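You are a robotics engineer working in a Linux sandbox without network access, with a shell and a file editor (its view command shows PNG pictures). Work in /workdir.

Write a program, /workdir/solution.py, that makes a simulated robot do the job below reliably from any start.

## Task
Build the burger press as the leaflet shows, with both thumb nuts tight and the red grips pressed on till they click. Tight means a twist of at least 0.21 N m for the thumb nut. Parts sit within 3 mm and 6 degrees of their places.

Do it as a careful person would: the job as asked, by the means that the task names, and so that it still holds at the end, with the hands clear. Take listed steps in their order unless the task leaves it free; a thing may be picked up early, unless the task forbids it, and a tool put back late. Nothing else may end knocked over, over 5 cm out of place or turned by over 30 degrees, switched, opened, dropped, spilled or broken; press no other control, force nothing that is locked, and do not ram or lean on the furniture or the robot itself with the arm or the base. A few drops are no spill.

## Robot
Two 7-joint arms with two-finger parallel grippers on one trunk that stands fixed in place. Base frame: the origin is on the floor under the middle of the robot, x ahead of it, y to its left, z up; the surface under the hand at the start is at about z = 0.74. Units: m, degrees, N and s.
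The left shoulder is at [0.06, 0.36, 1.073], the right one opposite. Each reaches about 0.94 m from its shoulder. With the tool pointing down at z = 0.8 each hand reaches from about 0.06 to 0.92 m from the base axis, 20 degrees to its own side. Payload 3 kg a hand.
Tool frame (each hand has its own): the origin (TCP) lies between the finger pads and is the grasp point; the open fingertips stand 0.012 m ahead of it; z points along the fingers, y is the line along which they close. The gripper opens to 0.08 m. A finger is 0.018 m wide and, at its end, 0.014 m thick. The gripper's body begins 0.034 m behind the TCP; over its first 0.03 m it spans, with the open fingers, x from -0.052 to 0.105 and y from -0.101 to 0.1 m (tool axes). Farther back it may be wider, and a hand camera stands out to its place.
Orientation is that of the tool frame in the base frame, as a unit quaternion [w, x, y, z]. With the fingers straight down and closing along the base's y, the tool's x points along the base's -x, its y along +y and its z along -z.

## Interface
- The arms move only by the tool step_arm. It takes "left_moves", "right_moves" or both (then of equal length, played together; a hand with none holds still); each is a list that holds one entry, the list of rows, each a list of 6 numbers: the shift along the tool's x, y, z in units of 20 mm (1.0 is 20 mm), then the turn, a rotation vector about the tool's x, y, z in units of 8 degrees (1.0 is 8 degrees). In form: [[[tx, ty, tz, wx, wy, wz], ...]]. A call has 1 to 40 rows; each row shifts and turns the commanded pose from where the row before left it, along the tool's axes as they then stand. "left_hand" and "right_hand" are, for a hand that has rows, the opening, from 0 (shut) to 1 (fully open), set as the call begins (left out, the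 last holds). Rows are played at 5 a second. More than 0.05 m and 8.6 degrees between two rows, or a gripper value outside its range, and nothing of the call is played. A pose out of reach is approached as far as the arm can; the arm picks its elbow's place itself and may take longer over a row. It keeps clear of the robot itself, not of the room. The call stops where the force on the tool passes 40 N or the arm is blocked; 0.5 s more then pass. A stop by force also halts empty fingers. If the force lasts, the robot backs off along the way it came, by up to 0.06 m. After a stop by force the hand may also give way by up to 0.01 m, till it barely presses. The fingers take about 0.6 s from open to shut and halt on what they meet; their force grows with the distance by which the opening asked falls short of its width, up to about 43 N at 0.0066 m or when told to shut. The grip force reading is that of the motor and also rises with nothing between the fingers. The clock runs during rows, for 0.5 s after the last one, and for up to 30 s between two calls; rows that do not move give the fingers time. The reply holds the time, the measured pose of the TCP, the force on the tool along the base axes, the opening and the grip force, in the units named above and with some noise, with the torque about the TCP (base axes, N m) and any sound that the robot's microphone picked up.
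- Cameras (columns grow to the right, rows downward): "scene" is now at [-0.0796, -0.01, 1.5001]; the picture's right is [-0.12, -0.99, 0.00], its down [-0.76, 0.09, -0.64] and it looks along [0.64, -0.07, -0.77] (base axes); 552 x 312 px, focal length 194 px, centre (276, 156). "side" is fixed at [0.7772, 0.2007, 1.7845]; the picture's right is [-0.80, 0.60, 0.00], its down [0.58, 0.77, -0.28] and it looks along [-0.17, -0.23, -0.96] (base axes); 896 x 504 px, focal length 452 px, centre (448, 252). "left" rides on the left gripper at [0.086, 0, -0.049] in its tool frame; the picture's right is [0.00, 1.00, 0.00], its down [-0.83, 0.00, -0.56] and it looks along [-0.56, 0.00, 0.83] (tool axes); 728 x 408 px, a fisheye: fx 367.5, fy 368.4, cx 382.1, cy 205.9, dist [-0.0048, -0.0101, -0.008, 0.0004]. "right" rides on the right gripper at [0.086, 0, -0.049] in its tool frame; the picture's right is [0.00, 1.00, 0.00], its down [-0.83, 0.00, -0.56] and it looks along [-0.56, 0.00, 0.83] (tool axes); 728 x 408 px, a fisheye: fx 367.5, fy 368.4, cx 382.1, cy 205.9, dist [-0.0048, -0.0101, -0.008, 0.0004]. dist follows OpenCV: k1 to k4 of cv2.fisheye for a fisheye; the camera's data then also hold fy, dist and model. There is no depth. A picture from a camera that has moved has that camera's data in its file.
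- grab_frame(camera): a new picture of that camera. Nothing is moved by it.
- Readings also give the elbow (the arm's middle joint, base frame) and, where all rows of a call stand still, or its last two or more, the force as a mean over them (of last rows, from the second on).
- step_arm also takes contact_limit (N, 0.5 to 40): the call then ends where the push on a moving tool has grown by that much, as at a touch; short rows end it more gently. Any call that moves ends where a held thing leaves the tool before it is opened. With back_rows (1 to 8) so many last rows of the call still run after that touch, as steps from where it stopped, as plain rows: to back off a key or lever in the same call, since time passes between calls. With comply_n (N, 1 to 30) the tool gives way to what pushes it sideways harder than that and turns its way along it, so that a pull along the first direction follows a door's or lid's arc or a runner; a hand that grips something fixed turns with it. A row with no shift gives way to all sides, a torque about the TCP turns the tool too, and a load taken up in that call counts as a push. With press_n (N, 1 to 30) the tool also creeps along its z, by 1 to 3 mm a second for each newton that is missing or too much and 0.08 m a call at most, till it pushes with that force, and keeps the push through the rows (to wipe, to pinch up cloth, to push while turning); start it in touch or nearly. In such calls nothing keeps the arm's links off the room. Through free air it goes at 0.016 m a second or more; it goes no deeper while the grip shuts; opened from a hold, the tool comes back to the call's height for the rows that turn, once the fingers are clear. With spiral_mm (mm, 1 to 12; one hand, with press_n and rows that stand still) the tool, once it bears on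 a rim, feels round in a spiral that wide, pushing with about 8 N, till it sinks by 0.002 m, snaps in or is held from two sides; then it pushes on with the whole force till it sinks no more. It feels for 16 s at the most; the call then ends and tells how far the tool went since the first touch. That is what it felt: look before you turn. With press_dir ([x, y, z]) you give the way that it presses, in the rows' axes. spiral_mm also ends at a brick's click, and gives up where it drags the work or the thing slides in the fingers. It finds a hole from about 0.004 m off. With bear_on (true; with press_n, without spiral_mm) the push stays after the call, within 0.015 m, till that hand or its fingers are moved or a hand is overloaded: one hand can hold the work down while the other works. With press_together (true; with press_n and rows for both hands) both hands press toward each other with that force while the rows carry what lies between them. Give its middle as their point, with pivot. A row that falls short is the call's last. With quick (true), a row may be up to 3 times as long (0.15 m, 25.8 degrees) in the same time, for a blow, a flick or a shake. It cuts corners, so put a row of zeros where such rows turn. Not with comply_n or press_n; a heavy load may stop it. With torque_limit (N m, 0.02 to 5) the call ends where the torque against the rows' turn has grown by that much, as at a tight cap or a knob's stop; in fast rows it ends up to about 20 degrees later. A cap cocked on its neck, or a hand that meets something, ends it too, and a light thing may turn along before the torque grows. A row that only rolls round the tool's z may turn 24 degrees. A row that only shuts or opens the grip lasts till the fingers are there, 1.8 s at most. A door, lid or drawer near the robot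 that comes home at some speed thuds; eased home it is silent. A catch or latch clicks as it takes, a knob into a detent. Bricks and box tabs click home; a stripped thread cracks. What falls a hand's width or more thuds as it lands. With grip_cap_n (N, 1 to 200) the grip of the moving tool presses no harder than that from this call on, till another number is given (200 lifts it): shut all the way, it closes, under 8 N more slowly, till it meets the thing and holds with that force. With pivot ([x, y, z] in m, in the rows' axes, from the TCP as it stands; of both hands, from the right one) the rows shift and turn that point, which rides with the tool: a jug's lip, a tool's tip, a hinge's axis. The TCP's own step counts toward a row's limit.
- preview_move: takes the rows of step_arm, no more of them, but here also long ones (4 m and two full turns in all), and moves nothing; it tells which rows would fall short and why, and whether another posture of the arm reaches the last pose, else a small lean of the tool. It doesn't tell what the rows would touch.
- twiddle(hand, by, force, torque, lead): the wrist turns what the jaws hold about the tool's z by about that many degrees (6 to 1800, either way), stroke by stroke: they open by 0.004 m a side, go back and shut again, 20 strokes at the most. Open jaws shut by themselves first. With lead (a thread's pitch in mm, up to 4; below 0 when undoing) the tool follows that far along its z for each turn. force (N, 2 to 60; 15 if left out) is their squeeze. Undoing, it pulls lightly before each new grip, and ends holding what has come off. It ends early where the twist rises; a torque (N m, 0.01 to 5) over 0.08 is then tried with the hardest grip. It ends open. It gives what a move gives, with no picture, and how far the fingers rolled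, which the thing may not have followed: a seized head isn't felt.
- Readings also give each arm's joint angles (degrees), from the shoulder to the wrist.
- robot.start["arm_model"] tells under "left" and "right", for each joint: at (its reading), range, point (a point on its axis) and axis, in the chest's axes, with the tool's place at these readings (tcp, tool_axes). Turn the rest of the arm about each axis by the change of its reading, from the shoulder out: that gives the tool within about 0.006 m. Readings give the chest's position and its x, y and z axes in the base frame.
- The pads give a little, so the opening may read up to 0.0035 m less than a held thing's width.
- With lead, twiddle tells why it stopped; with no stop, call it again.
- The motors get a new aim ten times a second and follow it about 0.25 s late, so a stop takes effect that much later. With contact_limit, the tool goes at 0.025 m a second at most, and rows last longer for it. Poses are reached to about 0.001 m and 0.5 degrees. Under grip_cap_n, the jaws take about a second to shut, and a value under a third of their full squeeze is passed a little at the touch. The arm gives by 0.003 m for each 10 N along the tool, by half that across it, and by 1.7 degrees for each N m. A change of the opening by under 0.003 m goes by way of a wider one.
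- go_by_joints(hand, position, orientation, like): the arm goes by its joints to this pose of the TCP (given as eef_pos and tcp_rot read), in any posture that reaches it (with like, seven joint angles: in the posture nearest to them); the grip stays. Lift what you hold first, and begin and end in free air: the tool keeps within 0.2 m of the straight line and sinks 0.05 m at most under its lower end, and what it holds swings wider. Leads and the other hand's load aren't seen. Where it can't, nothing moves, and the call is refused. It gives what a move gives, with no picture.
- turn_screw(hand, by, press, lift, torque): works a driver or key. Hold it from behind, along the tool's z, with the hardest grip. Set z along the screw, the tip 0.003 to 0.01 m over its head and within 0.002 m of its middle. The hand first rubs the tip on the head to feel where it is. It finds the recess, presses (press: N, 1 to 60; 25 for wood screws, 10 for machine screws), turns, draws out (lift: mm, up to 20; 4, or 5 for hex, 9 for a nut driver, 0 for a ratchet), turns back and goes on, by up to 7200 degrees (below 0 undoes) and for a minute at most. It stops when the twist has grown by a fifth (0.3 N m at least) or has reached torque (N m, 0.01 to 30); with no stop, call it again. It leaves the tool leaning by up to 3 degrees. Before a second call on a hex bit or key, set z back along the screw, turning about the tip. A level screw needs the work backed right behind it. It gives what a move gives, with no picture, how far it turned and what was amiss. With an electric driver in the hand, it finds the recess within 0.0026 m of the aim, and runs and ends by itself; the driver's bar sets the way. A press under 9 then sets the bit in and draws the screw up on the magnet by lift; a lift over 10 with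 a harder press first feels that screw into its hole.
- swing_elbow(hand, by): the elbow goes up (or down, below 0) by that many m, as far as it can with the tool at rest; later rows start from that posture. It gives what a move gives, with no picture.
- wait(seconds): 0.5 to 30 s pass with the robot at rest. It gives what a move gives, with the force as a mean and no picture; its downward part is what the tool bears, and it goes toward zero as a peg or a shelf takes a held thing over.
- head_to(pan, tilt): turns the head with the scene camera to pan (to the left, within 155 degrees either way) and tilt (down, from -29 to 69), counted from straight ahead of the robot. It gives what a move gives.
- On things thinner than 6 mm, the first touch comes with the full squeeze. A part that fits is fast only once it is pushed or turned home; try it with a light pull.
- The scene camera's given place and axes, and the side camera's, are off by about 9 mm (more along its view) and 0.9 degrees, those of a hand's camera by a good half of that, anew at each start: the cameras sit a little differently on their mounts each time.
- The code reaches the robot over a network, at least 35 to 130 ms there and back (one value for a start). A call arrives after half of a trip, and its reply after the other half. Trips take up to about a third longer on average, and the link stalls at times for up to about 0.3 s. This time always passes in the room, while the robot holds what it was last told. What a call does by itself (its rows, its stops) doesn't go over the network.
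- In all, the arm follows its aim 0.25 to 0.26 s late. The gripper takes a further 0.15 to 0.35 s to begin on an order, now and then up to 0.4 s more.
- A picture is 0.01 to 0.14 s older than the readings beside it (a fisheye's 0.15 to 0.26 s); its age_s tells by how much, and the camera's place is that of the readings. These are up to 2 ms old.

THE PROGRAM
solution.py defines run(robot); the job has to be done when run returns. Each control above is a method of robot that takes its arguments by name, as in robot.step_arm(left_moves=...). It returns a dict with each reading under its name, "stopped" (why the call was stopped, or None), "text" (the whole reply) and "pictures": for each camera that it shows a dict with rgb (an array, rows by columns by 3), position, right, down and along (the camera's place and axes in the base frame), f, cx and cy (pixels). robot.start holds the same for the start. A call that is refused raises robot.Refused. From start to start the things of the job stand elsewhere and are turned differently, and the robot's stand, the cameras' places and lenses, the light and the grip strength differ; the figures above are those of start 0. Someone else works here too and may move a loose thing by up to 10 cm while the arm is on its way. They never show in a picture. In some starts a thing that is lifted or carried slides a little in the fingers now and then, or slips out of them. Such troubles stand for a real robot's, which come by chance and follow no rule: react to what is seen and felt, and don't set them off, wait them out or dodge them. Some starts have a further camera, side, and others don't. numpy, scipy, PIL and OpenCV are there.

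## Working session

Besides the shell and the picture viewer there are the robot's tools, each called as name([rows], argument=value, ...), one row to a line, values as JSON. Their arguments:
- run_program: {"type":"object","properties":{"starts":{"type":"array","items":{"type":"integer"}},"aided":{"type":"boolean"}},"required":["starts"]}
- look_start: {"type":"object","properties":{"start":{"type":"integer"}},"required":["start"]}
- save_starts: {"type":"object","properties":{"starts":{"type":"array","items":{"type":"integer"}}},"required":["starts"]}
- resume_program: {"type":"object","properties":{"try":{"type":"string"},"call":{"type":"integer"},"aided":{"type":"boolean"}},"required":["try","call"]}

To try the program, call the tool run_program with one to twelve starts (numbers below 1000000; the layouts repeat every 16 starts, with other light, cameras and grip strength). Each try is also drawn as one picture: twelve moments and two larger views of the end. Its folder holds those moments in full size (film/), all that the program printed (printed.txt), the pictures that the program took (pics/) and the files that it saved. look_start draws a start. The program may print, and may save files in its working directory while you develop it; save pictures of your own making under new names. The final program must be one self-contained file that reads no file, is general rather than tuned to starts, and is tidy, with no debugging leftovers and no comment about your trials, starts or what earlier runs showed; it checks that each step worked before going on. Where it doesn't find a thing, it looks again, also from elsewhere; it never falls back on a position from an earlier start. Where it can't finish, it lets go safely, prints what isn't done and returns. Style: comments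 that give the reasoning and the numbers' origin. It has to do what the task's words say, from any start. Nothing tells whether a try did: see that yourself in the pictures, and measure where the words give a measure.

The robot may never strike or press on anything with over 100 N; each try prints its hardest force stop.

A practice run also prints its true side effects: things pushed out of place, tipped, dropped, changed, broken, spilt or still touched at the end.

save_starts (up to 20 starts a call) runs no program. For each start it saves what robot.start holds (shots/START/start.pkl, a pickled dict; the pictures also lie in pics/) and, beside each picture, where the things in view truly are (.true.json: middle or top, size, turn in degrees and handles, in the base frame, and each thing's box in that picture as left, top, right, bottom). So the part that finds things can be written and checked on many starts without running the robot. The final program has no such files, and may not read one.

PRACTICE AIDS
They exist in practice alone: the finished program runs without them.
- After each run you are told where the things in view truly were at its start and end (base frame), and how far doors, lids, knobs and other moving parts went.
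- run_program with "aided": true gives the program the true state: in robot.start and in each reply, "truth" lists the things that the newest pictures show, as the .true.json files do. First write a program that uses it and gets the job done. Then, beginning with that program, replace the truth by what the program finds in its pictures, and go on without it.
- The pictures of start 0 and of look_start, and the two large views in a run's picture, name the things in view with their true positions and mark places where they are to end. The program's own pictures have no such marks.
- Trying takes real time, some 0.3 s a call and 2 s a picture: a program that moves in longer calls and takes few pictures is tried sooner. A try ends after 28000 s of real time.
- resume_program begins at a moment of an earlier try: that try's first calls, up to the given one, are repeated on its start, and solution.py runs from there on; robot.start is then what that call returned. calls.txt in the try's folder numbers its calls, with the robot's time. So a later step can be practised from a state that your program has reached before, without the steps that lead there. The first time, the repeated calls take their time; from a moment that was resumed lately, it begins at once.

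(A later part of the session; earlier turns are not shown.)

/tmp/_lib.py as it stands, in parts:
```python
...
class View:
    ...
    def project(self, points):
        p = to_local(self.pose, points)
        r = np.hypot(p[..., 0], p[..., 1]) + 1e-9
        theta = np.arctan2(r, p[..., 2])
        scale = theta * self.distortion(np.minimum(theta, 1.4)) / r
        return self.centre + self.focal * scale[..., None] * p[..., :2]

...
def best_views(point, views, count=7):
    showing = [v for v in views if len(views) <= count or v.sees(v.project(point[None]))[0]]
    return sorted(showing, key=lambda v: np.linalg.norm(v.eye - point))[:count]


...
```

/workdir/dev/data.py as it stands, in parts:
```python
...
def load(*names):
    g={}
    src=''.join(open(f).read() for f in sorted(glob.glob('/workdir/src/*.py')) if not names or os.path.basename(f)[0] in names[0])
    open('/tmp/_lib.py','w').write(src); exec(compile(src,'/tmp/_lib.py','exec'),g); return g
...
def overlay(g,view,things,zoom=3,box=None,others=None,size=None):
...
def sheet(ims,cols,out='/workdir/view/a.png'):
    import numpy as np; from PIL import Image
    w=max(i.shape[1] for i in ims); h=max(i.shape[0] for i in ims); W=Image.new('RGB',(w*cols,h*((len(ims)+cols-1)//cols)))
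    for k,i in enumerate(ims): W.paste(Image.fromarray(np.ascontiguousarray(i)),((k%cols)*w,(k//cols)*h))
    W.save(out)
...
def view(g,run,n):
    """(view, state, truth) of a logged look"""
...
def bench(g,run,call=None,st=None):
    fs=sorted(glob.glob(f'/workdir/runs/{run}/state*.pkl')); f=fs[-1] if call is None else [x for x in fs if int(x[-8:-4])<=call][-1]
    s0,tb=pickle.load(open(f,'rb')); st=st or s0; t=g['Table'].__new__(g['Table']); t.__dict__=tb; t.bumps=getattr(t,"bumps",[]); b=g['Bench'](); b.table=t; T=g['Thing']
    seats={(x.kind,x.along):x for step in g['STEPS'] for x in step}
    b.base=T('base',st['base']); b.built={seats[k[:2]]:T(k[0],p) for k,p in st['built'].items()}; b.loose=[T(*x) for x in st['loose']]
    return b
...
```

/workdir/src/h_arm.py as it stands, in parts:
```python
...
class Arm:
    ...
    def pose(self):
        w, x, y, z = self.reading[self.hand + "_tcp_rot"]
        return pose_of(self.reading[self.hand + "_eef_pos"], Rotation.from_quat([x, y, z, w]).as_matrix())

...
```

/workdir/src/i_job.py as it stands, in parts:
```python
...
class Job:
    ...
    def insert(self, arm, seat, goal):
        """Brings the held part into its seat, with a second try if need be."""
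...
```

```bash
cd /workdir; for d in runs/023_*; do echo $d; grep -nE "TROUBLE|STOCK" $d/log.txt | cut -c1-90 | tail -5; done
```

```text
runs/023_start72
11:STOCK v14 missing {} 9s ba59,-27 ba80,-26 di74,2 di65,-4 di56,-7 gr76,-57 gr56,-57 gr84
25:TROUBLE the disc DROPPED phase 1 row 3/6
37:STOCK v30 missing {'disc': 1} 13s ba59,-27 ba79,-26/1 di74,2 di56,-7 gr76,-57 gr56,-57 
47:STOCK v44 missing {'disc': 1} 7s ba59,-27 ba80,-26 di74,2 di56,-7 gr76,-57 gr56,-57 gr8
57:STOCK v58 missing {'disc': 1} 9s ba59,-27 ba80,-26 di74,2 di56,-7 gr76,-57 gr56,-57 gr8
runs/023_start73
195:STOCK v82 missing {} 9s ba59,3 ba78,5 gr55,-19 gr73,-21 gr65,-15 pl64,-36 pl48,-1/14 p
243:TROUBLE the plunger DROPPED phase 1 row 5/6
255:STOCK v104 missing {'plunger': 1} 8s ba59,3 ba78,5 gr55,-19 gr73,-21 gr65,-15 pl64,-36
265:STOCK v118 missing {'plunger': 1} 10s ba59,3 ba79,5 gr55,-19 gr73,-21 gr65,-15 pl64,-3
275:STOCK v132 missing {'plunger': 1} 10s ba59,3 ba78,5 gr55,-19 gr73,-21 gr65,-15 pl64,-3
runs/023_start74
166:STOCK v54 missing {} 4s ba64,-7 ba82,-7 gr70,-32 gr73,-44 gr84,-44 pl53,-9/14 pl62,-44
245:TROUBLE the plunger DROPPED phase 1 row 8/11
257:STOCK v82 missing {'plunger': 1} 8s ba64,-7 ba82,-7 gr70,-32 gr73,-44 gr84,-44 pl53,-9
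267:STOCK v96 missing {'plunger': 1} 10s ba64,-7 ba82,-7 gr70,-32 gr73,-44 gr84,-44 pl53,-
277:STOCK v110 missing {'plunger': 1} 11s ba64,-7 ba82,-7 gr70,-32 gr73,-44 gr84,-44 pl53,
runs/023_start75
483:STOCK v145 missing {} 2s ba51,-12/3 gr74,-40 gr83,-38 gr52,-30 nu72,-50 nu53,-48/178
500:TROUBLE the nut DROPPED phase 1 row 16/20
512:STOCK v161 missing {'nut': 1} 6s ba51,-12/3 gr74,-40 gr83,-38 gr52,-30 nu53,-48/179
522:STOCK v175 missing {'nut': 1} 6s ba51,-12/3 gr74,-40 gr83,-38 gr52,-30 nu53,-48/179
532:STOCK v189 missing {'nut': 1} 7s ba51,-12/3 gr74,-40 gr83,-38 gr52,-30 nu53,-48/179
runs/023_start76
132:STOCK v69 missing {} 3s ba69,-7 ba87,-7 gr74,-38 gr73,-46 gr57,-33 pl86,-36 pl61,-44 p
149:TROUBLE the disc DROPPED phase 1 row 3/6
162:STOCK v85 missing {'disc': 1} 3s ba69,-7 ba87,-7 gr74,-38 gr73,-46 gr57,-33 pl86,-36 p
172:STOCK v99 missing {'disc': 1} 4s ba69,-7 ba87,-7 gr74,-38 gr73,-46 gr57,-33 pl86,-36 p
182:STOCK v113 missing {'disc': 1} 5s ba69,-7 ba87,-7 gr74,-38 gr73,-46 gr57,-33 pl86,-36 
runs/023_start77
57:STOCK v45 missing {} 3s ba59,-12 ba77,-12 di63,8 di52,27 gr57,-49 gr65,-48 gr78,-47 pl4
176:TROUBLE the ring DROPPED phase 1 row 8/9
189:STOCK v79 missing {'ring': 1} 20s ba59,-12 ba77,-12 gr57,-49 gr65,-48 gr78,-47 pl48,-1
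199:STOCK v93 missing {'ring': 1} 22s ba59,-12 ba77,-12 gr57,-49 gr65,-48 gr78,-47 pl48,-1
209:STOCK v107 missing {'ring': 1} 24s ba59,-12 ba77,-12 gr57,-49 gr65,-48 gr78,-47 pl48,-
runs/023_start78
30:STOCK v29 missing {} 4s ba53,-18 ba77,-17 di74,4 di65,8 gr69,-20 gr47,-44 gr83,-39 pl57
243:TROUBLE the plunger DROPPED phase 1 row 11/14
256:STOCK v81 missing {'plunger': 1} 13s ba53,-18 ba77,-17 gr69,-20 gr47,-44 gr83,-39 pl56
266:STOCK v95 missing {'plunger': 1} 17s ba53,-18 ba77,-17 gr69,-20 gr47,-44 gr83,-39 pl56
276:STOCK v109 missing {'plunger': 1} 18s ba53,-18 ba77,-17 gr69,-20 gr47,-44 gr83,-39 pl5
runs/023_start79
421:STOCK v135 missing {} 4s ba59,3 ba77,3 gr58,-32 gr66,-28 gr78,-29 nu49,-24/43 nu49,-14
475:TROUBLE the nut DROPPED phase 1 row 16/19
488:STOCK v157 missing {'nut': 1} 11s ba59,3 gr58,-32 gr66,-28 gr78,-29 nu49,-24/44
498:STOCK v171 missing {'nut': 1} 13s ba59,3 gr58,-32 gr66,-28 gr78,-29 nu49,-24/43
508:STOCK v185 missing {'nut': 1} 14s ba59,3 gr58,-32 gr66,-28 gr78,-29 nu49,-24/43
runs/023_start80
11:STOCK v14 missing {} 4s ba51,-2/1 ba76,-8 di63,13 di73,15 di43,11 gr69,-10 gr75,-43 gr6
27:TROUBLE the disc DROPPED phase 1 row 3/5
39:STOCK v30 missing {'disc': 1} 25s ba51,-2/1 ba76,-8 di73,15 di43,11 gr69,-10 gr75,-43 g
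49:STOCK v44 missing {'disc': 1} 8s ba51,-2/1 ba76,-8 di73,15 di43,11 gr69,-10 gr75,-43 gr
59:STOCK v58 missing {'disc': 1} 9s ba51,-2/1 ba76,-8 di73,15 di43,11 gr69,-10 gr75,-43 gr
runs/023_start81
59:STOCK v34 missing {} 3s ba59,-17 ba77,-17 di65,3 di51,19 gr77,-45 gr66,-56 gr40,-54/74 
140:TROUBLE the ring DROPPED phase 3 row 7/11
152:STOCK v62 missing {'ring': 1} 8s ba59,-17 ba77,-17 gr77,-45 gr66,-56 gr40,-54/73 pl48,
162:STOCK v76 missing {'ring': 1} 11s ba59,-17 ba77,-17 gr77,-45 gr66,-56 gr40,-54/72 pl48
172:STOCK v90 missing {'ring': 1} 17s ba59,-17 ba77,-17 gr77,-45 gr66,-56 gr40,-54/72 pl48
runs/023_start82
255:STOCK v95 missing {} 6s ba64,-27 ba82,-27 gr85,-57 gr52,-44 gr77,-67 pl76,-59 pl67,-56
276:TROUBLE the plunger DROPPED phase 2 row 0/16
289:STOCK v112 missing {'plunger': 1} 13s ba64,-27 ba82,-27 gr85,-57 gr52,-44 gr77,-67 pl7
299:STOCK v126 missing {'plunger': 1} 15s ba64,-27 ba82,-27 gr85,-57 gr52,-44 gr77,-67 pl7
309:STOCK v140 missing {'plunger': 1} 17s ba64,-27 ba82,-27 gr85,-57 gr52,-44 gr77,-67 pl7
runs/023_start83
597:STOCK v244 missing {} 10s ba53,-21/3 gr63,-41 gr73,-55 gr45,-42/70 nu59,-36/178
599:TROUBLE the nut can't be got at
612:STOCK v258 missing {} 9s ba53,-21/3 gr63,-41 gr73,-55 gr45,-42/71 nu59,-36/179
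614:TROUBLE the nut can't be got at
627:STOCK v272 missing {} 5s ba53,-21/3 gr63,-41 gr73,-55 gr45,-42/71 nu59,-36/178
```

```bash
cd /workdir; sed -n 16,128p src/i_job.py
```

```text
SPIRALS = {"tube": 2, "bar": 4}  # searches for a hole, one for each edge that can catch; more only drag the base
PATIENCE = 12                   # so many moves in a row may bring the press no further


class Job:
    def __init__(self, robot):
        reading = dict(robot.start)
        self.arms = {hand: Arm(robot, hand, reading) for hand in HANDS}
        self.bench, self.surveys = Bench(), 0

    # ------------------------------------------------------------ looking

    def move_both(self, goals):
        arms = list(self.arms.values())
        count = max(len(arc(arm.hand, arm.pose, goals[arm.hand])) for arm in arms)
        rows = {arm.hand + "_moves": rows_of(arm.pose, arc(arm.hand, arm.pose, goals[arm.hand], count)) + [[0] * 6] * 3
                for arm in arms}
        for first in range(0, count + 3, 40):
            if arms[0].call("step_arm", **{name: [way[first:first + 40]] for name, way in rows.items()},
                            left_hand=1, right_hand=1):
                return

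    def take_views(self):
        """Pictures of the whole table, from other places than the last time."""
        shift, views = SURVEY_SHIFTS[self.surveys % len(SURVEY_SHIFTS)], []
        self.surveys += 1
        for cameras in SURVEY:
            goals = {}
            for hand, (*place, facing, up) in zip(HANDS, cameras):
                rotation = turn(Z, facing) @ turn(Y, 34.2 - up) @ DOWN
                goals[hand] = pose_of(np.add(place, shift) - rotation @ CAMERA_ON_TOOL[:3, 3], rotation)
            self.move_both(goals)
            views += [arm.look(settled=True) for arm in self.arms.values()]
        self.move_both(PARKED)
        return views

    def set_mounts(self, mounts, views):
        for hand, arm in self.arms.items():
            arm.mount = mounts[hand]
        for view in views:
            view.set_mount(mounts[view.hand])

    def first_survey(self):
        """Calibrates the cameras, maps the table and finds the kit."""
        views = self.take_views()
        mounts, spots = calibrate(views)
        self.set_mounts(mounts, views)
        for arm in self.arms.values():
            arm.wood = wood_tone([view for view in views if view.hand == arm.hand])
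        for view in views:
            classify(view, self.arms[view.hand].wood)
        self.bench.table = Table(views, spots)
        self.bench.take_stock(views)
        refine_mounts(self.bench.things, views, mounts)
        self.set_mounts(mounts, views)
        self.bench.take_stock(views)
        self.search(views)

    def search(self, views=()):
        """Surveys the table, and while parts are missing, once or twice more."""
        for _ in range(3):
            if views and not self.bench.missing():
                break
            views = [*views, *self.take_views()]
            self.bench.take_stock(views)
        if self.bench.base is None:
            raise Trouble("the base is nowhere to be seen")

    def check_loose(self, part, views):
        """Corrects a loose part's pose from close by, and makes sure that it is still there."""
        others, before = neighbours(part, self.bench.things), part.middle
        slack = SLIDING if part.axis[2] > 0.9999 else (0.01, 0.01, 0.0003, 2, 2, 2)
        fit([part], views, others, (0.007, 0.005, 0.003, 0.002, 0.001, 0.0005), slack)
        # A neighbour may hide it.  Otherwise it scores 0.33 or more, and an empty spot 0.2 at the most.
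        hidden = len(visible_contour([part], views[-1], others)) < 25
        if (not hidden and credibility(part, views[-1:], others) < 0.27) or np.linalg.norm(part.middle - before) > 0.008:
            self.bench.doubt(part)
            raise Trouble(f"the {part.kind} isn't where it was")

    def check_press(self, views, hiding=()):
        if not self.bench.follow_press(views, hiding):
            raise Trouble("the base isn't where it was")

    def look_around(self, arm, seat):
        """Looks from where the hand has let go, and from either side; gives the part seen in the seat.

        The base slides easily and may rock on the mat's edge, so it is measured anew after each touch.
        """
        bench = self.bench
        views, above = [arm.look()], arm.lifted(arm.pose, bench.clear_height)
        for side in (1, -1):
            arm.travel(aside(arm.hand, above, side), bench.clear_height)
            views.append(arm.look())
        self.check_press(views, [] if seat in bench.built else [Thing(seat.kind, bench.seat_pose(seat, seat.rest))])
        return bench.seated(seat, views)

    def check_hold(self, arm, view):
        """Measures how the part sits in the fingers; tells whether it has slid in them."""
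        part, tool, others = arm.load, view.tool, ()
        expected = tool @ np.linalg.inv(arm.hold)
        steady = Thing(part.kind, expected)
        fit([steady], [view], others, (0.002, 0.001, 0.0005), (0.003, 0.001, 1e-5, 0.01, 0.01, 1), tool[:3, :3])
        # The pads leave it free to slide along them and to swing about the line between them.
        guesses = [Thing(part.kind, moved(turned(expected, turn(tool[:3, 1], swung), tool[:3, 3]), slid * tool[:3, 2]))
                   for swung, slid in ((0, 0), (0, 0.006), (-12, 0), (12, 0), (-25, 0), (25, 0))]
        for guess in guesses:
            fit([guess], [view], others, slack=(0.01, 0.001, 0.005, 0.3, 10, 1), axes=tool[:3, :3])
        best = max(guesses, key=lambda guess: agreement([guess], [view]))
        slid = agreement([steady], [view]) < 0.8 * agreement([best], [view]) and agreement([best], [view]) > SEEN
        part.pose = (best if slid else steady).pose
        arm.hold = np.linalg.inv(part.pose) @ tool
        return slid
```

```bash
cd /workdir; cat > dev/w1.py <<'E'
import sys; sys.path.insert(0,'/workdir/dev')
from data import *
g=load(); globals().update(g)
ims=[]
for s in range(72,84):
    run=f'023_start{s}'; n=len(glob.glob(f'/workdir/runs/{run}/v*.pkl'))
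    V=[view(g,run,k) for k in range(n-13,n+1)]
    b=bench(g,run,9999,V[-1][1])
    c=b.base.pose[:3,3]+Z*.04
    vs=best_views(c,[v for v,_,_ in V])
    for v in vs[:2]:
        u=v.project(c[None])[0]; r=0.17*367/np.linalg.norm(v.eye-c)
        ims.append(overlay(g,v,[],box=(u[0]-r,u[1]-r,2*r,2*r),size=330))
sheet(ims,6)
E
python3 dev/w1.py
```

```text
(no output)
```

View /workdir/view/a.png

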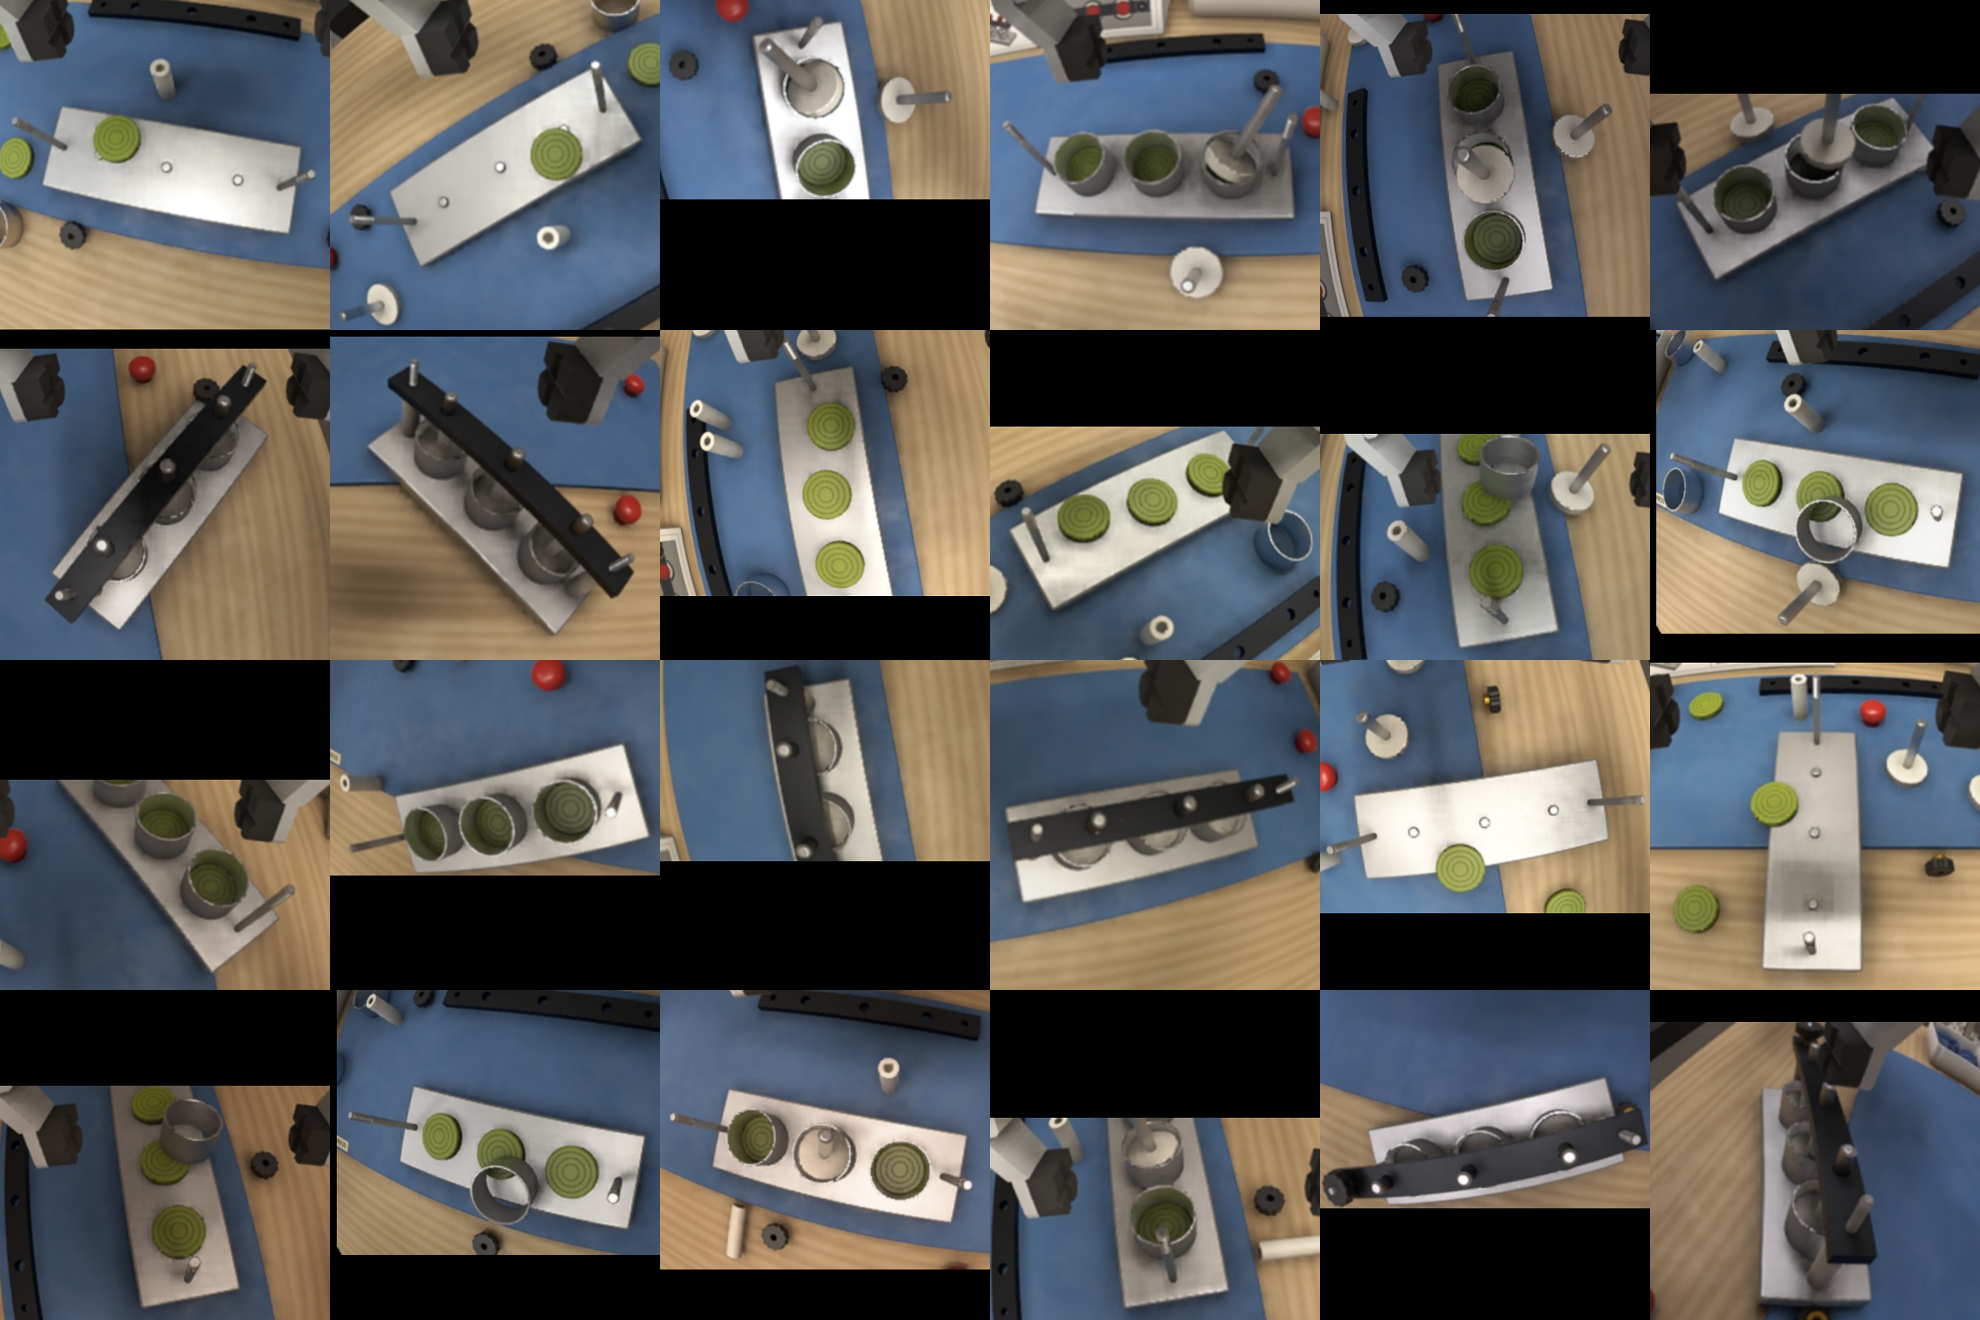

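```bash
cd /workdir; for f in runs/01[234]_*/log.txt runs/021_*/log.txt runs/023_*/log.txt; do grep -n -B3 "TROUBLE the [a-z]* slipped" $f | grep -E "^[0-9]+- #" | tail -1 | sed "s|^|$(dirname $f | cut -d/ -f2) |" | cut -c1-110; done; echo; grep -n -B7 "didn't get all" runs/023_start79/log.txt runs/023_start81/log.txt | cut -d/ -f3- | cut -c9-260; grep -h -B1 "isn't where" runs/023_*/log.txt | cut -c1-200
```

```text
012_start39 543- #497 803.9 l 11  [0.4796, 0.1788, 0.9584] F [-0.9, 1.2, 0.8] w 0.0 j [144, 4, 42, -70] stoppe
013_start48 532- #454 806.8 l 11  [0.465, -0.1577, 0.8932] F [-0.2, 0.3, 0.6] w 0.0002 j [115, -14, 24, -104] 
013_start50 53- #55 103.3 r 8  [0.6374, -0.2712, 0.9176] F [-0.2, 0.0, 0.2] w 0.042 j [117, -27, 49, -62] hear
013_start52 112- #115 246.6 l 11  [0.668, 0.031, 0.9198] F [-1.8, -1.9, -0.1] w 0.0 j [81, -11, 69, -33] heard
013_start53 289- #231 420.4 r 8  [0.557, -0.2059, 0.9668] F [0.4, -2.2, -0.6] w 0.0002 j [131, -2, 46, -39] he
021_start66 172- #177 313.2 r 10  [0.6775, -0.0481, 0.8813] F [0.0, 0.2, 0.9] w 0.0 j [89, -50, 65, -55] stopp
021_start67 238- #236 400.2 r 11  [0.5215, -0.4738, 0.8974] F [-0.2, 0.5, -0.6] w 0.0 j [139, -49, 46, -28] st
021_start68 445- #412 713.5 r 8  [0.618, -0.2371, 0.9178] F [-0.2, 0.8, 0.6] w 0.0 j [124, -19, 40, 7] heard: 
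021_start70 257- #255 447.2 r 10  [0.6945, -0.6006, 0.9162] F [-0.8, 0.0, 0.1] w 0.0001 j [96, -20, 54, -5] st
023_start74 153- #147 270.6 l 10  [0.6197, 0.239, 0.9362] F [-0.2, 0.1, 0.5] w 0.0002 j [121, -10, 46, -80] st
023_start75 210- #200 359.2 r 10  [0.7095, -0.2209, 0.9725] F [-0.5, -0.3, 1.2] w 0.0002 j [98, 0, 57, -47] st
023_start77 23- #32 76.5 r 11  [0.4019, 0.0037, 0.8771] F [-0.4, 0.5, 0.8] w 0.0001 j [137, -15, 33, -26] stop

58- #78 138.3 l 19 {'left_hand': 1, 'right_hand': 1} [0.4164, 0.4981, 1.0786] F [-0.8, 0.7, -0.4] w 0.0795 j [147, -5, 63, -17] 
59-  BASE v35 True moved [-0.5, 0.5, -0.0] [0.0, -0.0, 0.1] agr 0.64 ERR [-0.2, 0.2, 0.5] tilt 0.0/0
60-STOCK v35 missing {} 3s ba59,3 ba77,3 di77,28 gr58,-32 gr66,-28 gr78,-29 pl47,-5/13 pl56,-17 pl76,-17 tu64,-22 tu48,24 nu49,-24/42 nu49,-14/43 ri53,39 ri47,17 ri69,8 di70,23
61-PLAN call 78 disc [76.8, 27.6, 75.5] 0.078 left cost 3.7 2.9s tilt 0 pitch -0 at [0.0, 0.0, 13.7] open 0.072 drag 0.000 goal [58.8, 10.8, 76.9]
62- #79 146.3 l 10 {'left_hand': 0.9} [0.7692, 0.2776, 0.9127] F [0.1, -0.3, -0.9] w 0.0718 j [85, -2, 56, -18] 
63- #80 150.9 l 20 {'contact_limit': 6} [0.7707, 0.2755, 0.8094] F [-0.4, -1.1, 0.4] w 0.0718 j [85, -2, 47, -18] 
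64-    miss [3.2, -0.8, -4.3] [0.2, -0.1, 0.3]
65:TROUBLE the left hand didn't get all the way down

39- #47 96.4 r 4  [0.6433, -0.2151, 0.9104] F [0.3, -0.2, 0.3] w 0.0607 j [115, -12, 44, -27] 
40-  BASE v20 True moved [-0.1, -0.2, 0.0] [-0.0, 0.0, 0.1] agr 0.60 ERR [0.2, 0.4, 0.5] tilt 0.0/0
41-  SEATED v20 disc 0.0 True [-0.4, 0.3, -0.4] agr 0.77 ERR [-0.1, -0.0, -0.3] tilt 0.3/0
42-PLAN call 49 disc [51.5, 18.6, 75.5] -0.078 right cost 3.7 5.1s tilt 0 pitch -0 at [0.0, 0.0, 13.7] open 0.072 drag 0.000 goal [58.8, -24.8, 76.9]
43- #50 105.5 r 10 {'right_hand': 0.9} [0.5124, 0.1838, 0.9111] F [0.7, -0.4, -0.1] w 0.0718 j [86, -22, 58, -1] 
44- #51 110.1 r 20 {'contact_limit': 6} [0.5147, 0.1906, 0.8108] F [-0.2, 0.0, 0.7] w 0.0718 j [84, -26, 49, 1] 
45-    miss [0.1, 4.2, -2.9] [-0.2, -0.3, -0.1]
46:TROUBLE the right hand didn't get all the way down
    miss [0.4, 0.3, 2.1] [-0.3, -0.2, 0.3]
TROUBLE the disc isn't where it was
--
    miss [-0.3, -0.2, 1.2] [0.0, 0.0, 0.2]
TROUBLE the disc isn't where it was
--
    miss [-0.8, -1.4, 1.2] [0.1, -0.2, -0.2]
TROUBLE the disc isn't where it was
--
    miss [-0.5, -0.5, -0.8] [-0.1, 0.2, -0.4]
TROUBLE the ring isn't where it was
```

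```bash
cd /workdir; cat src/b_view.py | sed -n 1,62p; cat src/d_table.py
```

```text
# ---------------------------------------------------------------- pictures

# A hand camera's pose in its tool frame, from the robot's description: it leans in by 34.2 degrees.
CAMERA_ON_TOOL = pose_of([0.086, 0, -0.049], turn(Y, -34.2) @ turn(Z, 90))


class View:
    """A picture from a hand's fisheye camera, with the pose that it was taken from."""

    def __init__(self, picture, reading, hand, mount):
        self.hand = hand
        self.rgb = cv2.GaussianBlur(np.asarray(picture["rgb"], np.uint8), (0, 0), 0.7)
        self.focal = np.array([picture["f"], picture["fy"]])
        self.centre = np.array([picture["cx"], picture["cy"]])
        self.dist = picture["dist"]
        u, _, vt = np.linalg.svd(np.column_stack([picture[k] for k in ("right", "down", "along")]))
        # The tool's position is exact in the readings; its axes come with more digits in the picture.
        self.tool = pose_of(reading[hand + "_eef_pos"], u @ vt @ CAMERA_ON_TOOL[:3, :3].T)
        self.opening = reading[hand + "_grip_width"]
        self.set_mount(mount)

    def corrected(self, mount):
        """The camera's pose, given its mount's error (shift and rotation vector, camera axes)."""
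        return self.tool @ CAMERA_ON_TOOL @ pose_of(mount[:3], Rotation.from_rotvec(mount[3:]).as_matrix())

    def set_mount(self, mount):
        self.pose = self.corrected(mount)
        self.eye = self.pose[:3, 3]
        # Usable pixels: inside the lens's image circle, and not on the hand's own fingers.
        self.usable = np.zeros(self.rgb.shape[:2], np.uint8)
        cv2.circle(self.usable, tuple(int(c) for c in self.centre), int(0.96 * self.focal[0]), 1, -1)
        self.usable[:3] = self.usable[-3:] = self.usable[:, :3] = self.usable[:, -3:] = 0
        for side in (1, -1):
            finger = [(x, side * (self.opening / 2 + y), z) for x in (-0.011, 0.0095)
                      for z, thick in ((0.0097, 0.018), (-0.008, 0.021), (-0.034, 0.04))
                      for y in (-0.0005, thick)]
            self.hide(to_world(self.tool, np.array(finger)))

    def hide(self, points, margin=3):
        """Marks the pixels that a convex thing with these corner points covers as unusable."""
        hull = cv2.convexHull(np.round(self.project(points)).astype(np.int32))
        cv2.fillConvexPoly(self.usable, hull, 0)
        cv2.polylines(self.usable, [hull], True, 0, margin)

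    def distortion(self, theta):
        k, t = self.dist, theta * theta
        return 1 + t * (k[0] + t * (k[1] + t * (k[2] + t * k[3])))

    def project(self, points):
        p = to_local(self.pose, points)
        r = np.hypot(p[..., 0], p[..., 1]) + 1e-9
        theta = np.arctan2(r, p[..., 2])
        scale = theta * self.distortion(np.minimum(theta, 1.4)) / r
        return self.centre + self.focal * scale[..., None] * p[..., :2]

    def rays(self, pixels):
        """Unit directions of these pixels, in the camera's axes."""
        p = (pixels - self.centre) / self.focal
        r = np.hypot(p[..., 0], p[..., 1]) + 1e-9
        theta = r
        for _ in range(5):
            theta = r / self.distortion(theta)
# ---------------------------------------------------------------- colours, mat and clutter

TABLE_Z, MAT_Z = 0.74, 0.75     # the table as the task gives it; the mat on it is 10 mm thick
OTHER, WOOD, MAT, GREEN, RED, PALE, DIM, DARK, BRASS = range(9)
CELL = 0.003                    # of the maps, which cover all that the arms can reach
GRID = np.stack(np.meshgrid(np.arange(0.30, 1.08, CELL), np.arange(-0.85, 0.65, CELL), indexing="ij"), -1)


def tones(rgb):
    """Redness, blueness and brightness as logarithms, so that a colour cast only shifts them."""
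    c = np.log(rgb.astype(np.float32) + 6)
    return np.stack([c[..., 0] - c[..., 1], c[..., 2] - c[..., 1], c.mean(-1)], -1)


def wood_tone(views):
    """The table's tone in one camera's views: the reference for all other colours."""
    seen = []
    for view in views:
        pixels = view.project(grid_at(TABLE_Z)[10:200:5, 80:420:5])
        seen.append(tones(sample(view.rgb, pixels)[view.sees(pixels)]))
    seen = np.vstack(seen)
    return np.median(seen[(seen[:, 0] > 0.03) & (seen[:, 0] < 0.35) & (seen[:, 1] < -0.15)], axis=0)


def classify(view, wood):
    """Gives each pixel a colour class; the bounds lie midway between the materials' tones."""
    red, blue, light = np.moveaxis(tones(view.rgb) - wood, -1, 0)
    grey = (abs(red + 0.55 * blue) < 0.1) & (blue > 0.09) & (blue < 0.39)
    tests = {WOOD: (abs(red - 0.015) < 0.065) & (abs(blue + 0.04) < 0.07) & (light > -1.05),
             MAT: (abs(red + 0.4) < 0.11) & (abs(blue - 0.52) < 0.11),
             GREEN: (red < -0.14) & (blue < -0.1),
             RED: (red > 0.22) & (blue > -0.02),
             PALE: grey & (light > -0.3),
             DIM: grey & (light > -0.75),
             BRASS: (red > 0) & (blue < -0.11),
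             DARK: grey | (light < -1.05)}
    view.classes = np.select(list(tests.values()), list(tests), OTHER).astype(np.uint8)


def grid_at(z):
    return np.dstack([GRID, np.full(GRID.shape[:2], z)])


def overlay_views(views, points, measure):
    """The mean of measure(view, pixels) over the views that show each point; near views count most."""
    total, weights = 0, 1e-3
    for view in views:
        pixels = view.project(points)
        weight = (view.sees(pixels) * (0.3 / np.linalg.norm(points - view.eye, axis=-1)) ** 3)[..., None]
        total, weights = total + weight * measure(view, pixels), weights + weight
    return (total / (weights + 0.02)).astype(np.float32)


def class_shares(views, points):
    """For each point and colour class, the share of the views in which it has that colour."""
    return overlay_views(views, points, lambda view, pixels:
                         sample(view.classes, pixels, cv2.INTER_NEAREST)[..., None] == np.arange(9))


def footprints(things):
    """The cells of the map that these things cover."""
    covered = np.zeros(GRID.shape[:2], np.uint8)
    for thing in things:
        cells = np.round((to_world(thing.pose, thing.shape.corners)[:, :2] - GRID[0, 0]) / CELL)
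        cv2.fillConvexPoly(covered, cv2.convexHull(cells[:, ::-1].astype(np.int32)), 1)
    return covered > 0


def round_kernel(radius):
    size = 2 * int(round(radius / CELL)) + 1
    return cv2.getStructuringElement(cv2.MORPH_ELLIPSE, (size, size))


class Table:
    """The mat's outline, and the bins, leaflet and walls that the hands have to keep off."""

    def __init__(self, views, spots):
        self.spots = spots
        blue = (class_shares(views, grid_at(MAT_Z))[..., MAT] > 0.5).astype(np.uint8)
        labels, _ = ndimage.label(cv2.morphologyEx(blue, cv2.MORPH_OPEN, round_kernel(0.006)))
        sizes = np.bincount(labels.ravel())[1:]
        points = GRID[np.isin(labels, 1 + np.flatnonzero(sizes > 0.15 * sizes.max()))]
        middle, size, angle = cv2.minAreaRect(points.astype(np.float32))
        self.mat, self.mat_half = pose_of([*middle, 0], turn(Z, angle)), np.array(size) / 2
        self.clutter, self.depth = np.zeros((0, 3)), np.zeros(GRID.shape[:2])
        self.bumps = []         # tool poses that turned out to be blocked

    def off_mat(self, points):
        """How far points lie outside the mat's edge; negative on the mat."""
        return (abs(to_local(self.mat, points)[..., :2]) - self.mat_half).max(-1)

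    def level(self, points, margin=0):
        return np.where(self.off_mat(points) < margin, MAT_Z, TABLE_Z)

    def rest(self, kind, middle, rotation):
        """A thing turned this way, with its middle over that point, let down until it touches."""
        shape = SHAPES[kind]
        pose = pose_of(middle - rotation[:, 2] * shape.height / 2, rotation)
        corners = to_world(pose, shape.corners)
        return Thing(kind, moved(pose, Z * (self.level(corners) - corners[:, 2]).max()))

    def map_clutter(self, views, things):
        """Clutter stands wherever no view shows the bare table and no part of the kit is."""
        ground = grid_at(TABLE_Z + 0.005)
        bare = sum((sample(view.classes, pixels, cv2.INTER_NEAREST) == WOOD) & view.sees(pixels)
                   for view in views for pixels in [view.project(ground)]) > 0
        covered = (~bare & (self.off_mat(ground) > CELL)).astype(np.uint8)
        covered[footprints(things)] = 0
        # Anything narrower than 42 mm is a part or a shadow; a bin's rim stands out by up to 6 mm.
        covered = cv2.dilate(cv2.erode(covered, round_kernel(0.021)), round_kernel(0.027))
        self.depth = ndimage.distance_transform_edt(covered) * CELL
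        stands = (self.depth > 0) & (GRID[..., 0] > 0.42)       # nearer than that, the table just ends
        leaflet, under = self.leaflet(views, ground)
        # The rest is taken for bins: their rims are 0.065 m high, and cloths are heaped in them.
        top = np.dstack([GRID, TABLE_Z + np.clip(0.05 + self.depth, 0.065, 0.13)])
        border = top[stands & ~under & (self.depth < 1.2 * CELL)][::2]
        inside = top[::4, ::4][(stands & ~under & (self.depth < 0.2))[::4, ::4]]
        self.clutter = np.vstack([leaflet, inside] + [border - Z * drop for drop in np.arange(0, 0.06, 0.012)])

    def leaflet(self, views, ground):
        """Points on the leaflet, which leans back on its stand, and the cells that it covers."""
        spots = self.spots[(self.off_mat(self.spots) > 0.01) & (abs(self.spots[:, 2] - 0.88) < 0.13)]
        corners = spots[np.random.default_rng(0).integers(len(spots), size=(3, 1500))]
        normals = unit(np.cross(corners[1] - corners[0], corners[2] - corners[0]))
        on_plane = (abs(normals @ spots.T - dot(normals, corners[0])) < 0.003) & (abs(abs(normals[:, 2:]) - 0.5) < 0.25)
        spots = spots[on_plane[on_plane.sum(1).argmax()]]
        if len(spots) < 25:
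            return np.zeros((0, 3)), np.zeros(GRID.shape[:2], bool)
        middle = np.median(spots, 0)
        normal = np.linalg.svd(spots - spots.mean(0), full_matrices=False)[2][2]
        along = unit(np.cross(Z, normal * np.sign(normal[2])))
        back, up = np.cross(Z, along), np.cross(normal * np.sign(normal[2]), along)
        foot = spots.mean(0) + up * (TABLE_Z - spots[:, 2].mean()) / up[2]
        # It ends where the table's colour shows along its lower edge.
        steps = np.arange(-0.45, 0.45, CELL)
        runs = ndimage.label(class_shares(views, foot + 0.008 * up + np.outer(steps, along))[:, WOOD] < 0.3)[0]
        steps = steps[runs == runs[abs(steps - (middle - foot) @ along).argmin()]]
        first, last = steps[0], steps[-1]
        sheet = [foot + a * along + b * up for a in np.linspace(first, last, 60) for b in np.arange(0, 0.33, 0.006)]
        beside = abs((ground - foot) @ along - (first + last) / 2) - (last - first) / 2
        return np.array(sheet), (beside < 0.009) & ((ground - foot) @ back > -0.01)
```

```bash
cd /workdir; cat src/h_arm.py
```

```text
# ---------------------------------------------------------------- moving an arm

ROW_SHIFT, ROW_TURN = 0.045, 8      # just under the most that a row may do
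TOUCH = 6                           # newtons: well above the readings' noise, and too little to shift the base


class Trouble(Exception):
    """Something went otherwise than planned, so the table has to be looked over again."""


def backed(tool, length):
    return moved(tool, -length * tool[:3, 2])


def aside(hand, tool, side):
    """A pose 0.07 m to one side of this one, or as near to that side as the arm reaches."""
    way = side * 0.07 * unit(tool[:3, 1] * [1, 1, 0])
    poses = [moved(tool, turn(Z, angle) @ way) for angle in (0, 30, -30, 60, -60, 90, -90, 180)]
    return next((pose for pose in poses if np.isfinite(strain(hand, pose))), tool)


def line(start, goal, stride=ROW_SHIFT):
    """Poses, a row apart, on the straight way to a goal."""
    twist, shift = turn_between(start, goal), goal[:3, 3] - start[:3, 3]
    count = int(max(np.linalg.norm(shift) / stride, np.linalg.norm(twist) / ROW_TURN)) + 1
    return [pose_of(start[:3, 3] + share * shift, start[:3, :3] @ turn(twist, share))
            for share in np.arange(1, count + 1) / count]


def arc(hand, start, goal, count=0):
    """Poses on the straight way to a goal, turning the way round that the last joint allows."""
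    ends = []
    for pose in (start, goal):
        lean = swing(-Z, pose[:3, 2])
        flat = lean.T @ pose[:3, :3] @ DOWN
        ends.append(np.r_[pose[:3, 3], np.degrees([*Rotation.from_matrix(lean).as_rotvec(), np.arctan2(flat[1, 0], flat[0, 0])])])
    ways = []
    for laps in (0, -1, 1):
        change = ends[1] - ends[0] + np.eye(7)[6] * 360 * laps
        rows = max(np.linalg.norm(change[:3]) / ROW_SHIFT, (np.linalg.norm(change[3:6]) + abs(change[6])) / ROW_TURN)
        steps = ends[0] + np.outer(np.linspace(0, 1, max(int(rows) + 1, count) + 1), change)
        way = np.array([pose_of(step[:3], turn(step[3:6], 1) @ turn(Z, step[6]) @ DOWN) for step in steps])
        ways.append((abs(posture(hand, way)[4]).max() + 0.01 * abs(change[6]), list(way[1:])))
    return min(ways, key=lambda entry: entry[0])[1]


def rows_of(start, poses):
    return [[*(to_local(a, b[:3, 3]) / 0.02).tolist(), *(turn_between(a, b) / 8).tolist()]
            for a, b in zip([start] + poses, poses)]


class Arm:
    """One arm with its camera, and the part that it holds."""

    def __init__(self, robot, hand, reading):
        self.robot, self.hand, self.reading = robot, hand, reading      # the arms share the reading
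        self.mount, self.wood = np.zeros(6), None
        # The part, where it came from, the tool's pose in its frame, and the fingers' opening on it.
        self.load, self.source, self.hold, self.held_at = None, None, None, 0

    @property
    def pose(self):
        w, x, y, z = self.reading[self.hand + "_tcp_rot"]
        return pose_of(self.reading[self.hand + "_eef_pos"], Rotation.from_quat([x, y, z, w]).as_matrix())

    @property
    def opening(self):
        return self.reading[self.hand + "_grip_width"]

    def call(self, control, **arguments):
        """Uses one of the robot's controls; tells why it stopped, if it did."""
        try:
            self.reading.update(getattr(self.robot, control)(**arguments))
        except self.robot.Refused as refusal:
            raise Trouble(f"{control} was refused ({refusal})") from None
        if self.load:
            self.load.pose = self.pose @ np.linalg.inv(self.hold)
            if self.opening < self.held_at - 0.004 or "left the tool" in self.reading["text"]:
                self.reading.update(self.robot.wait(seconds=2))     # for the fingers and the part to come to rest
                kind, self.held_at = self.load.kind, self.opening
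                if self.opening < 0.003:
                    self.load = None
                raise Trouble(f"the {kind} slipped")
        return self.reading["stopped"]

    def step(self, rows, opening=None, **options):
        if opening is not None:
            options[self.hand + "_hand"] = float(min(opening / 0.08, 1))
        return self.call("step_arm", **{self.hand + "_moves": [rows]}, **options)

    def follow(self, poses, **options):
        """Goes through these poses, counting from where the tool truly is."""
        while poses:
            poses = line(self.pose, poses[0]) + poses[1:]
            if self.step(rows_of(self.pose, poses[:40]), **options):
                return self.reading["stopped"]
            poses = poses[40:]
        return None

    def glide(self, goal, limit=TOUCH, stride=0.005):
        """Goes slowly straight to a goal; tells whether it touched something on the way."""
        return bool(self.follow(line(self.pose, goal, stride), contact_limit=limit))

    def lifted(self, tool, clear):
        """A tool pose raised, if need be, until the hand and its load are above the clear height."""
        points = [to_world(tool, hand_corners(0.08).reshape(-1, 3)), [posture(self.hand, tool)[0] - 0.08 * Z]]
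        if self.load:
            points.append(to_world(tool @ np.linalg.inv(self.hold), self.load.shape.corners))
        return moved(tool, Z * max(clear - np.vstack(points)[:, 2].min(), 0))

    def rise(self, clear):
        goal = self.lifted(self.pose, clear)
        if distance(self.pose, goal) > 0.003 and self.follow(line(self.pose, goal, 0.015)):
            raise Trouble(f"the {self.hand} hand was held up as it rose")

    def raise_elbow(self):
        """The elbow wanders as the arm moves; hanging to one side, it would shorten the reach."""
        shoulder = SHOULDER[self.hand]
        sideways = unit(np.cross(Z, posture(self.hand, self.pose)[0] - shoulder))
        if abs((self.reading[self.hand + "_elbow"] - shoulder) @ sideways) > 0.09:
            self.call("swing_elbow", hand=self.hand, by=0.25)

    def travel(self, goal, clear, opening=None):
        """Rises over everything and goes across, to above a goal."""
        self.rise(clear)
        for _ in range(2):
            way = [self.pose] + [self.lifted(tool, clear) for tool in arc(self.hand, self.pose, self.lifted(goal, clear))]
            if self.follow([tool for a, b in zip(way, way[1:]) for tool in line(a, b)], opening=opening):
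                raise Trouble(f"the {self.hand} arm was stopped on its way")
            self.raise_elbow()
            if distance(self.pose, way[-1]) < 0.015 and np.linalg.norm(turn_between(self.pose, way[-1])) < 4:
                return
        raise Trouble(f"the {self.hand} arm fell short")

    def set_fingers(self, opening):
        self.step([[0] * 6] * 2, opening)

    def roll(self, degrees, pace):
        """Turns about the fingers, by about pace degrees a row; gives the twist that opposes it."""
        count = int(abs(degrees) / pace) + 1
        self.step([[0, 0, 0, 0, 0, float(degrees / count / 8)]] * count)
        return -self.pose[:3, 2] @ self.reading[self.hand + "_torque"]

    def let_go(self):
        """Opens a little and draws back along the fingers, so that they brush nothing."""
        self.load = None
        self.set_fingers(self.opening + 2 * PLAYS[-1] + 0.001)
        self.follow(line(self.pose, backed(self.pose, 0.045), 0.01))

    def look(self, settled=False):
        if not settled:
            self.call("wait", seconds=0.5)      # a picture is up to 0.26 s older than the readings
        view = View(self.robot.grab_frame(camera=self.hand)["pictures"][self.hand], self.reading, self.hand, self.mount)
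        if self.wood is not None:
            classify(view, self.wood)
        return view
```

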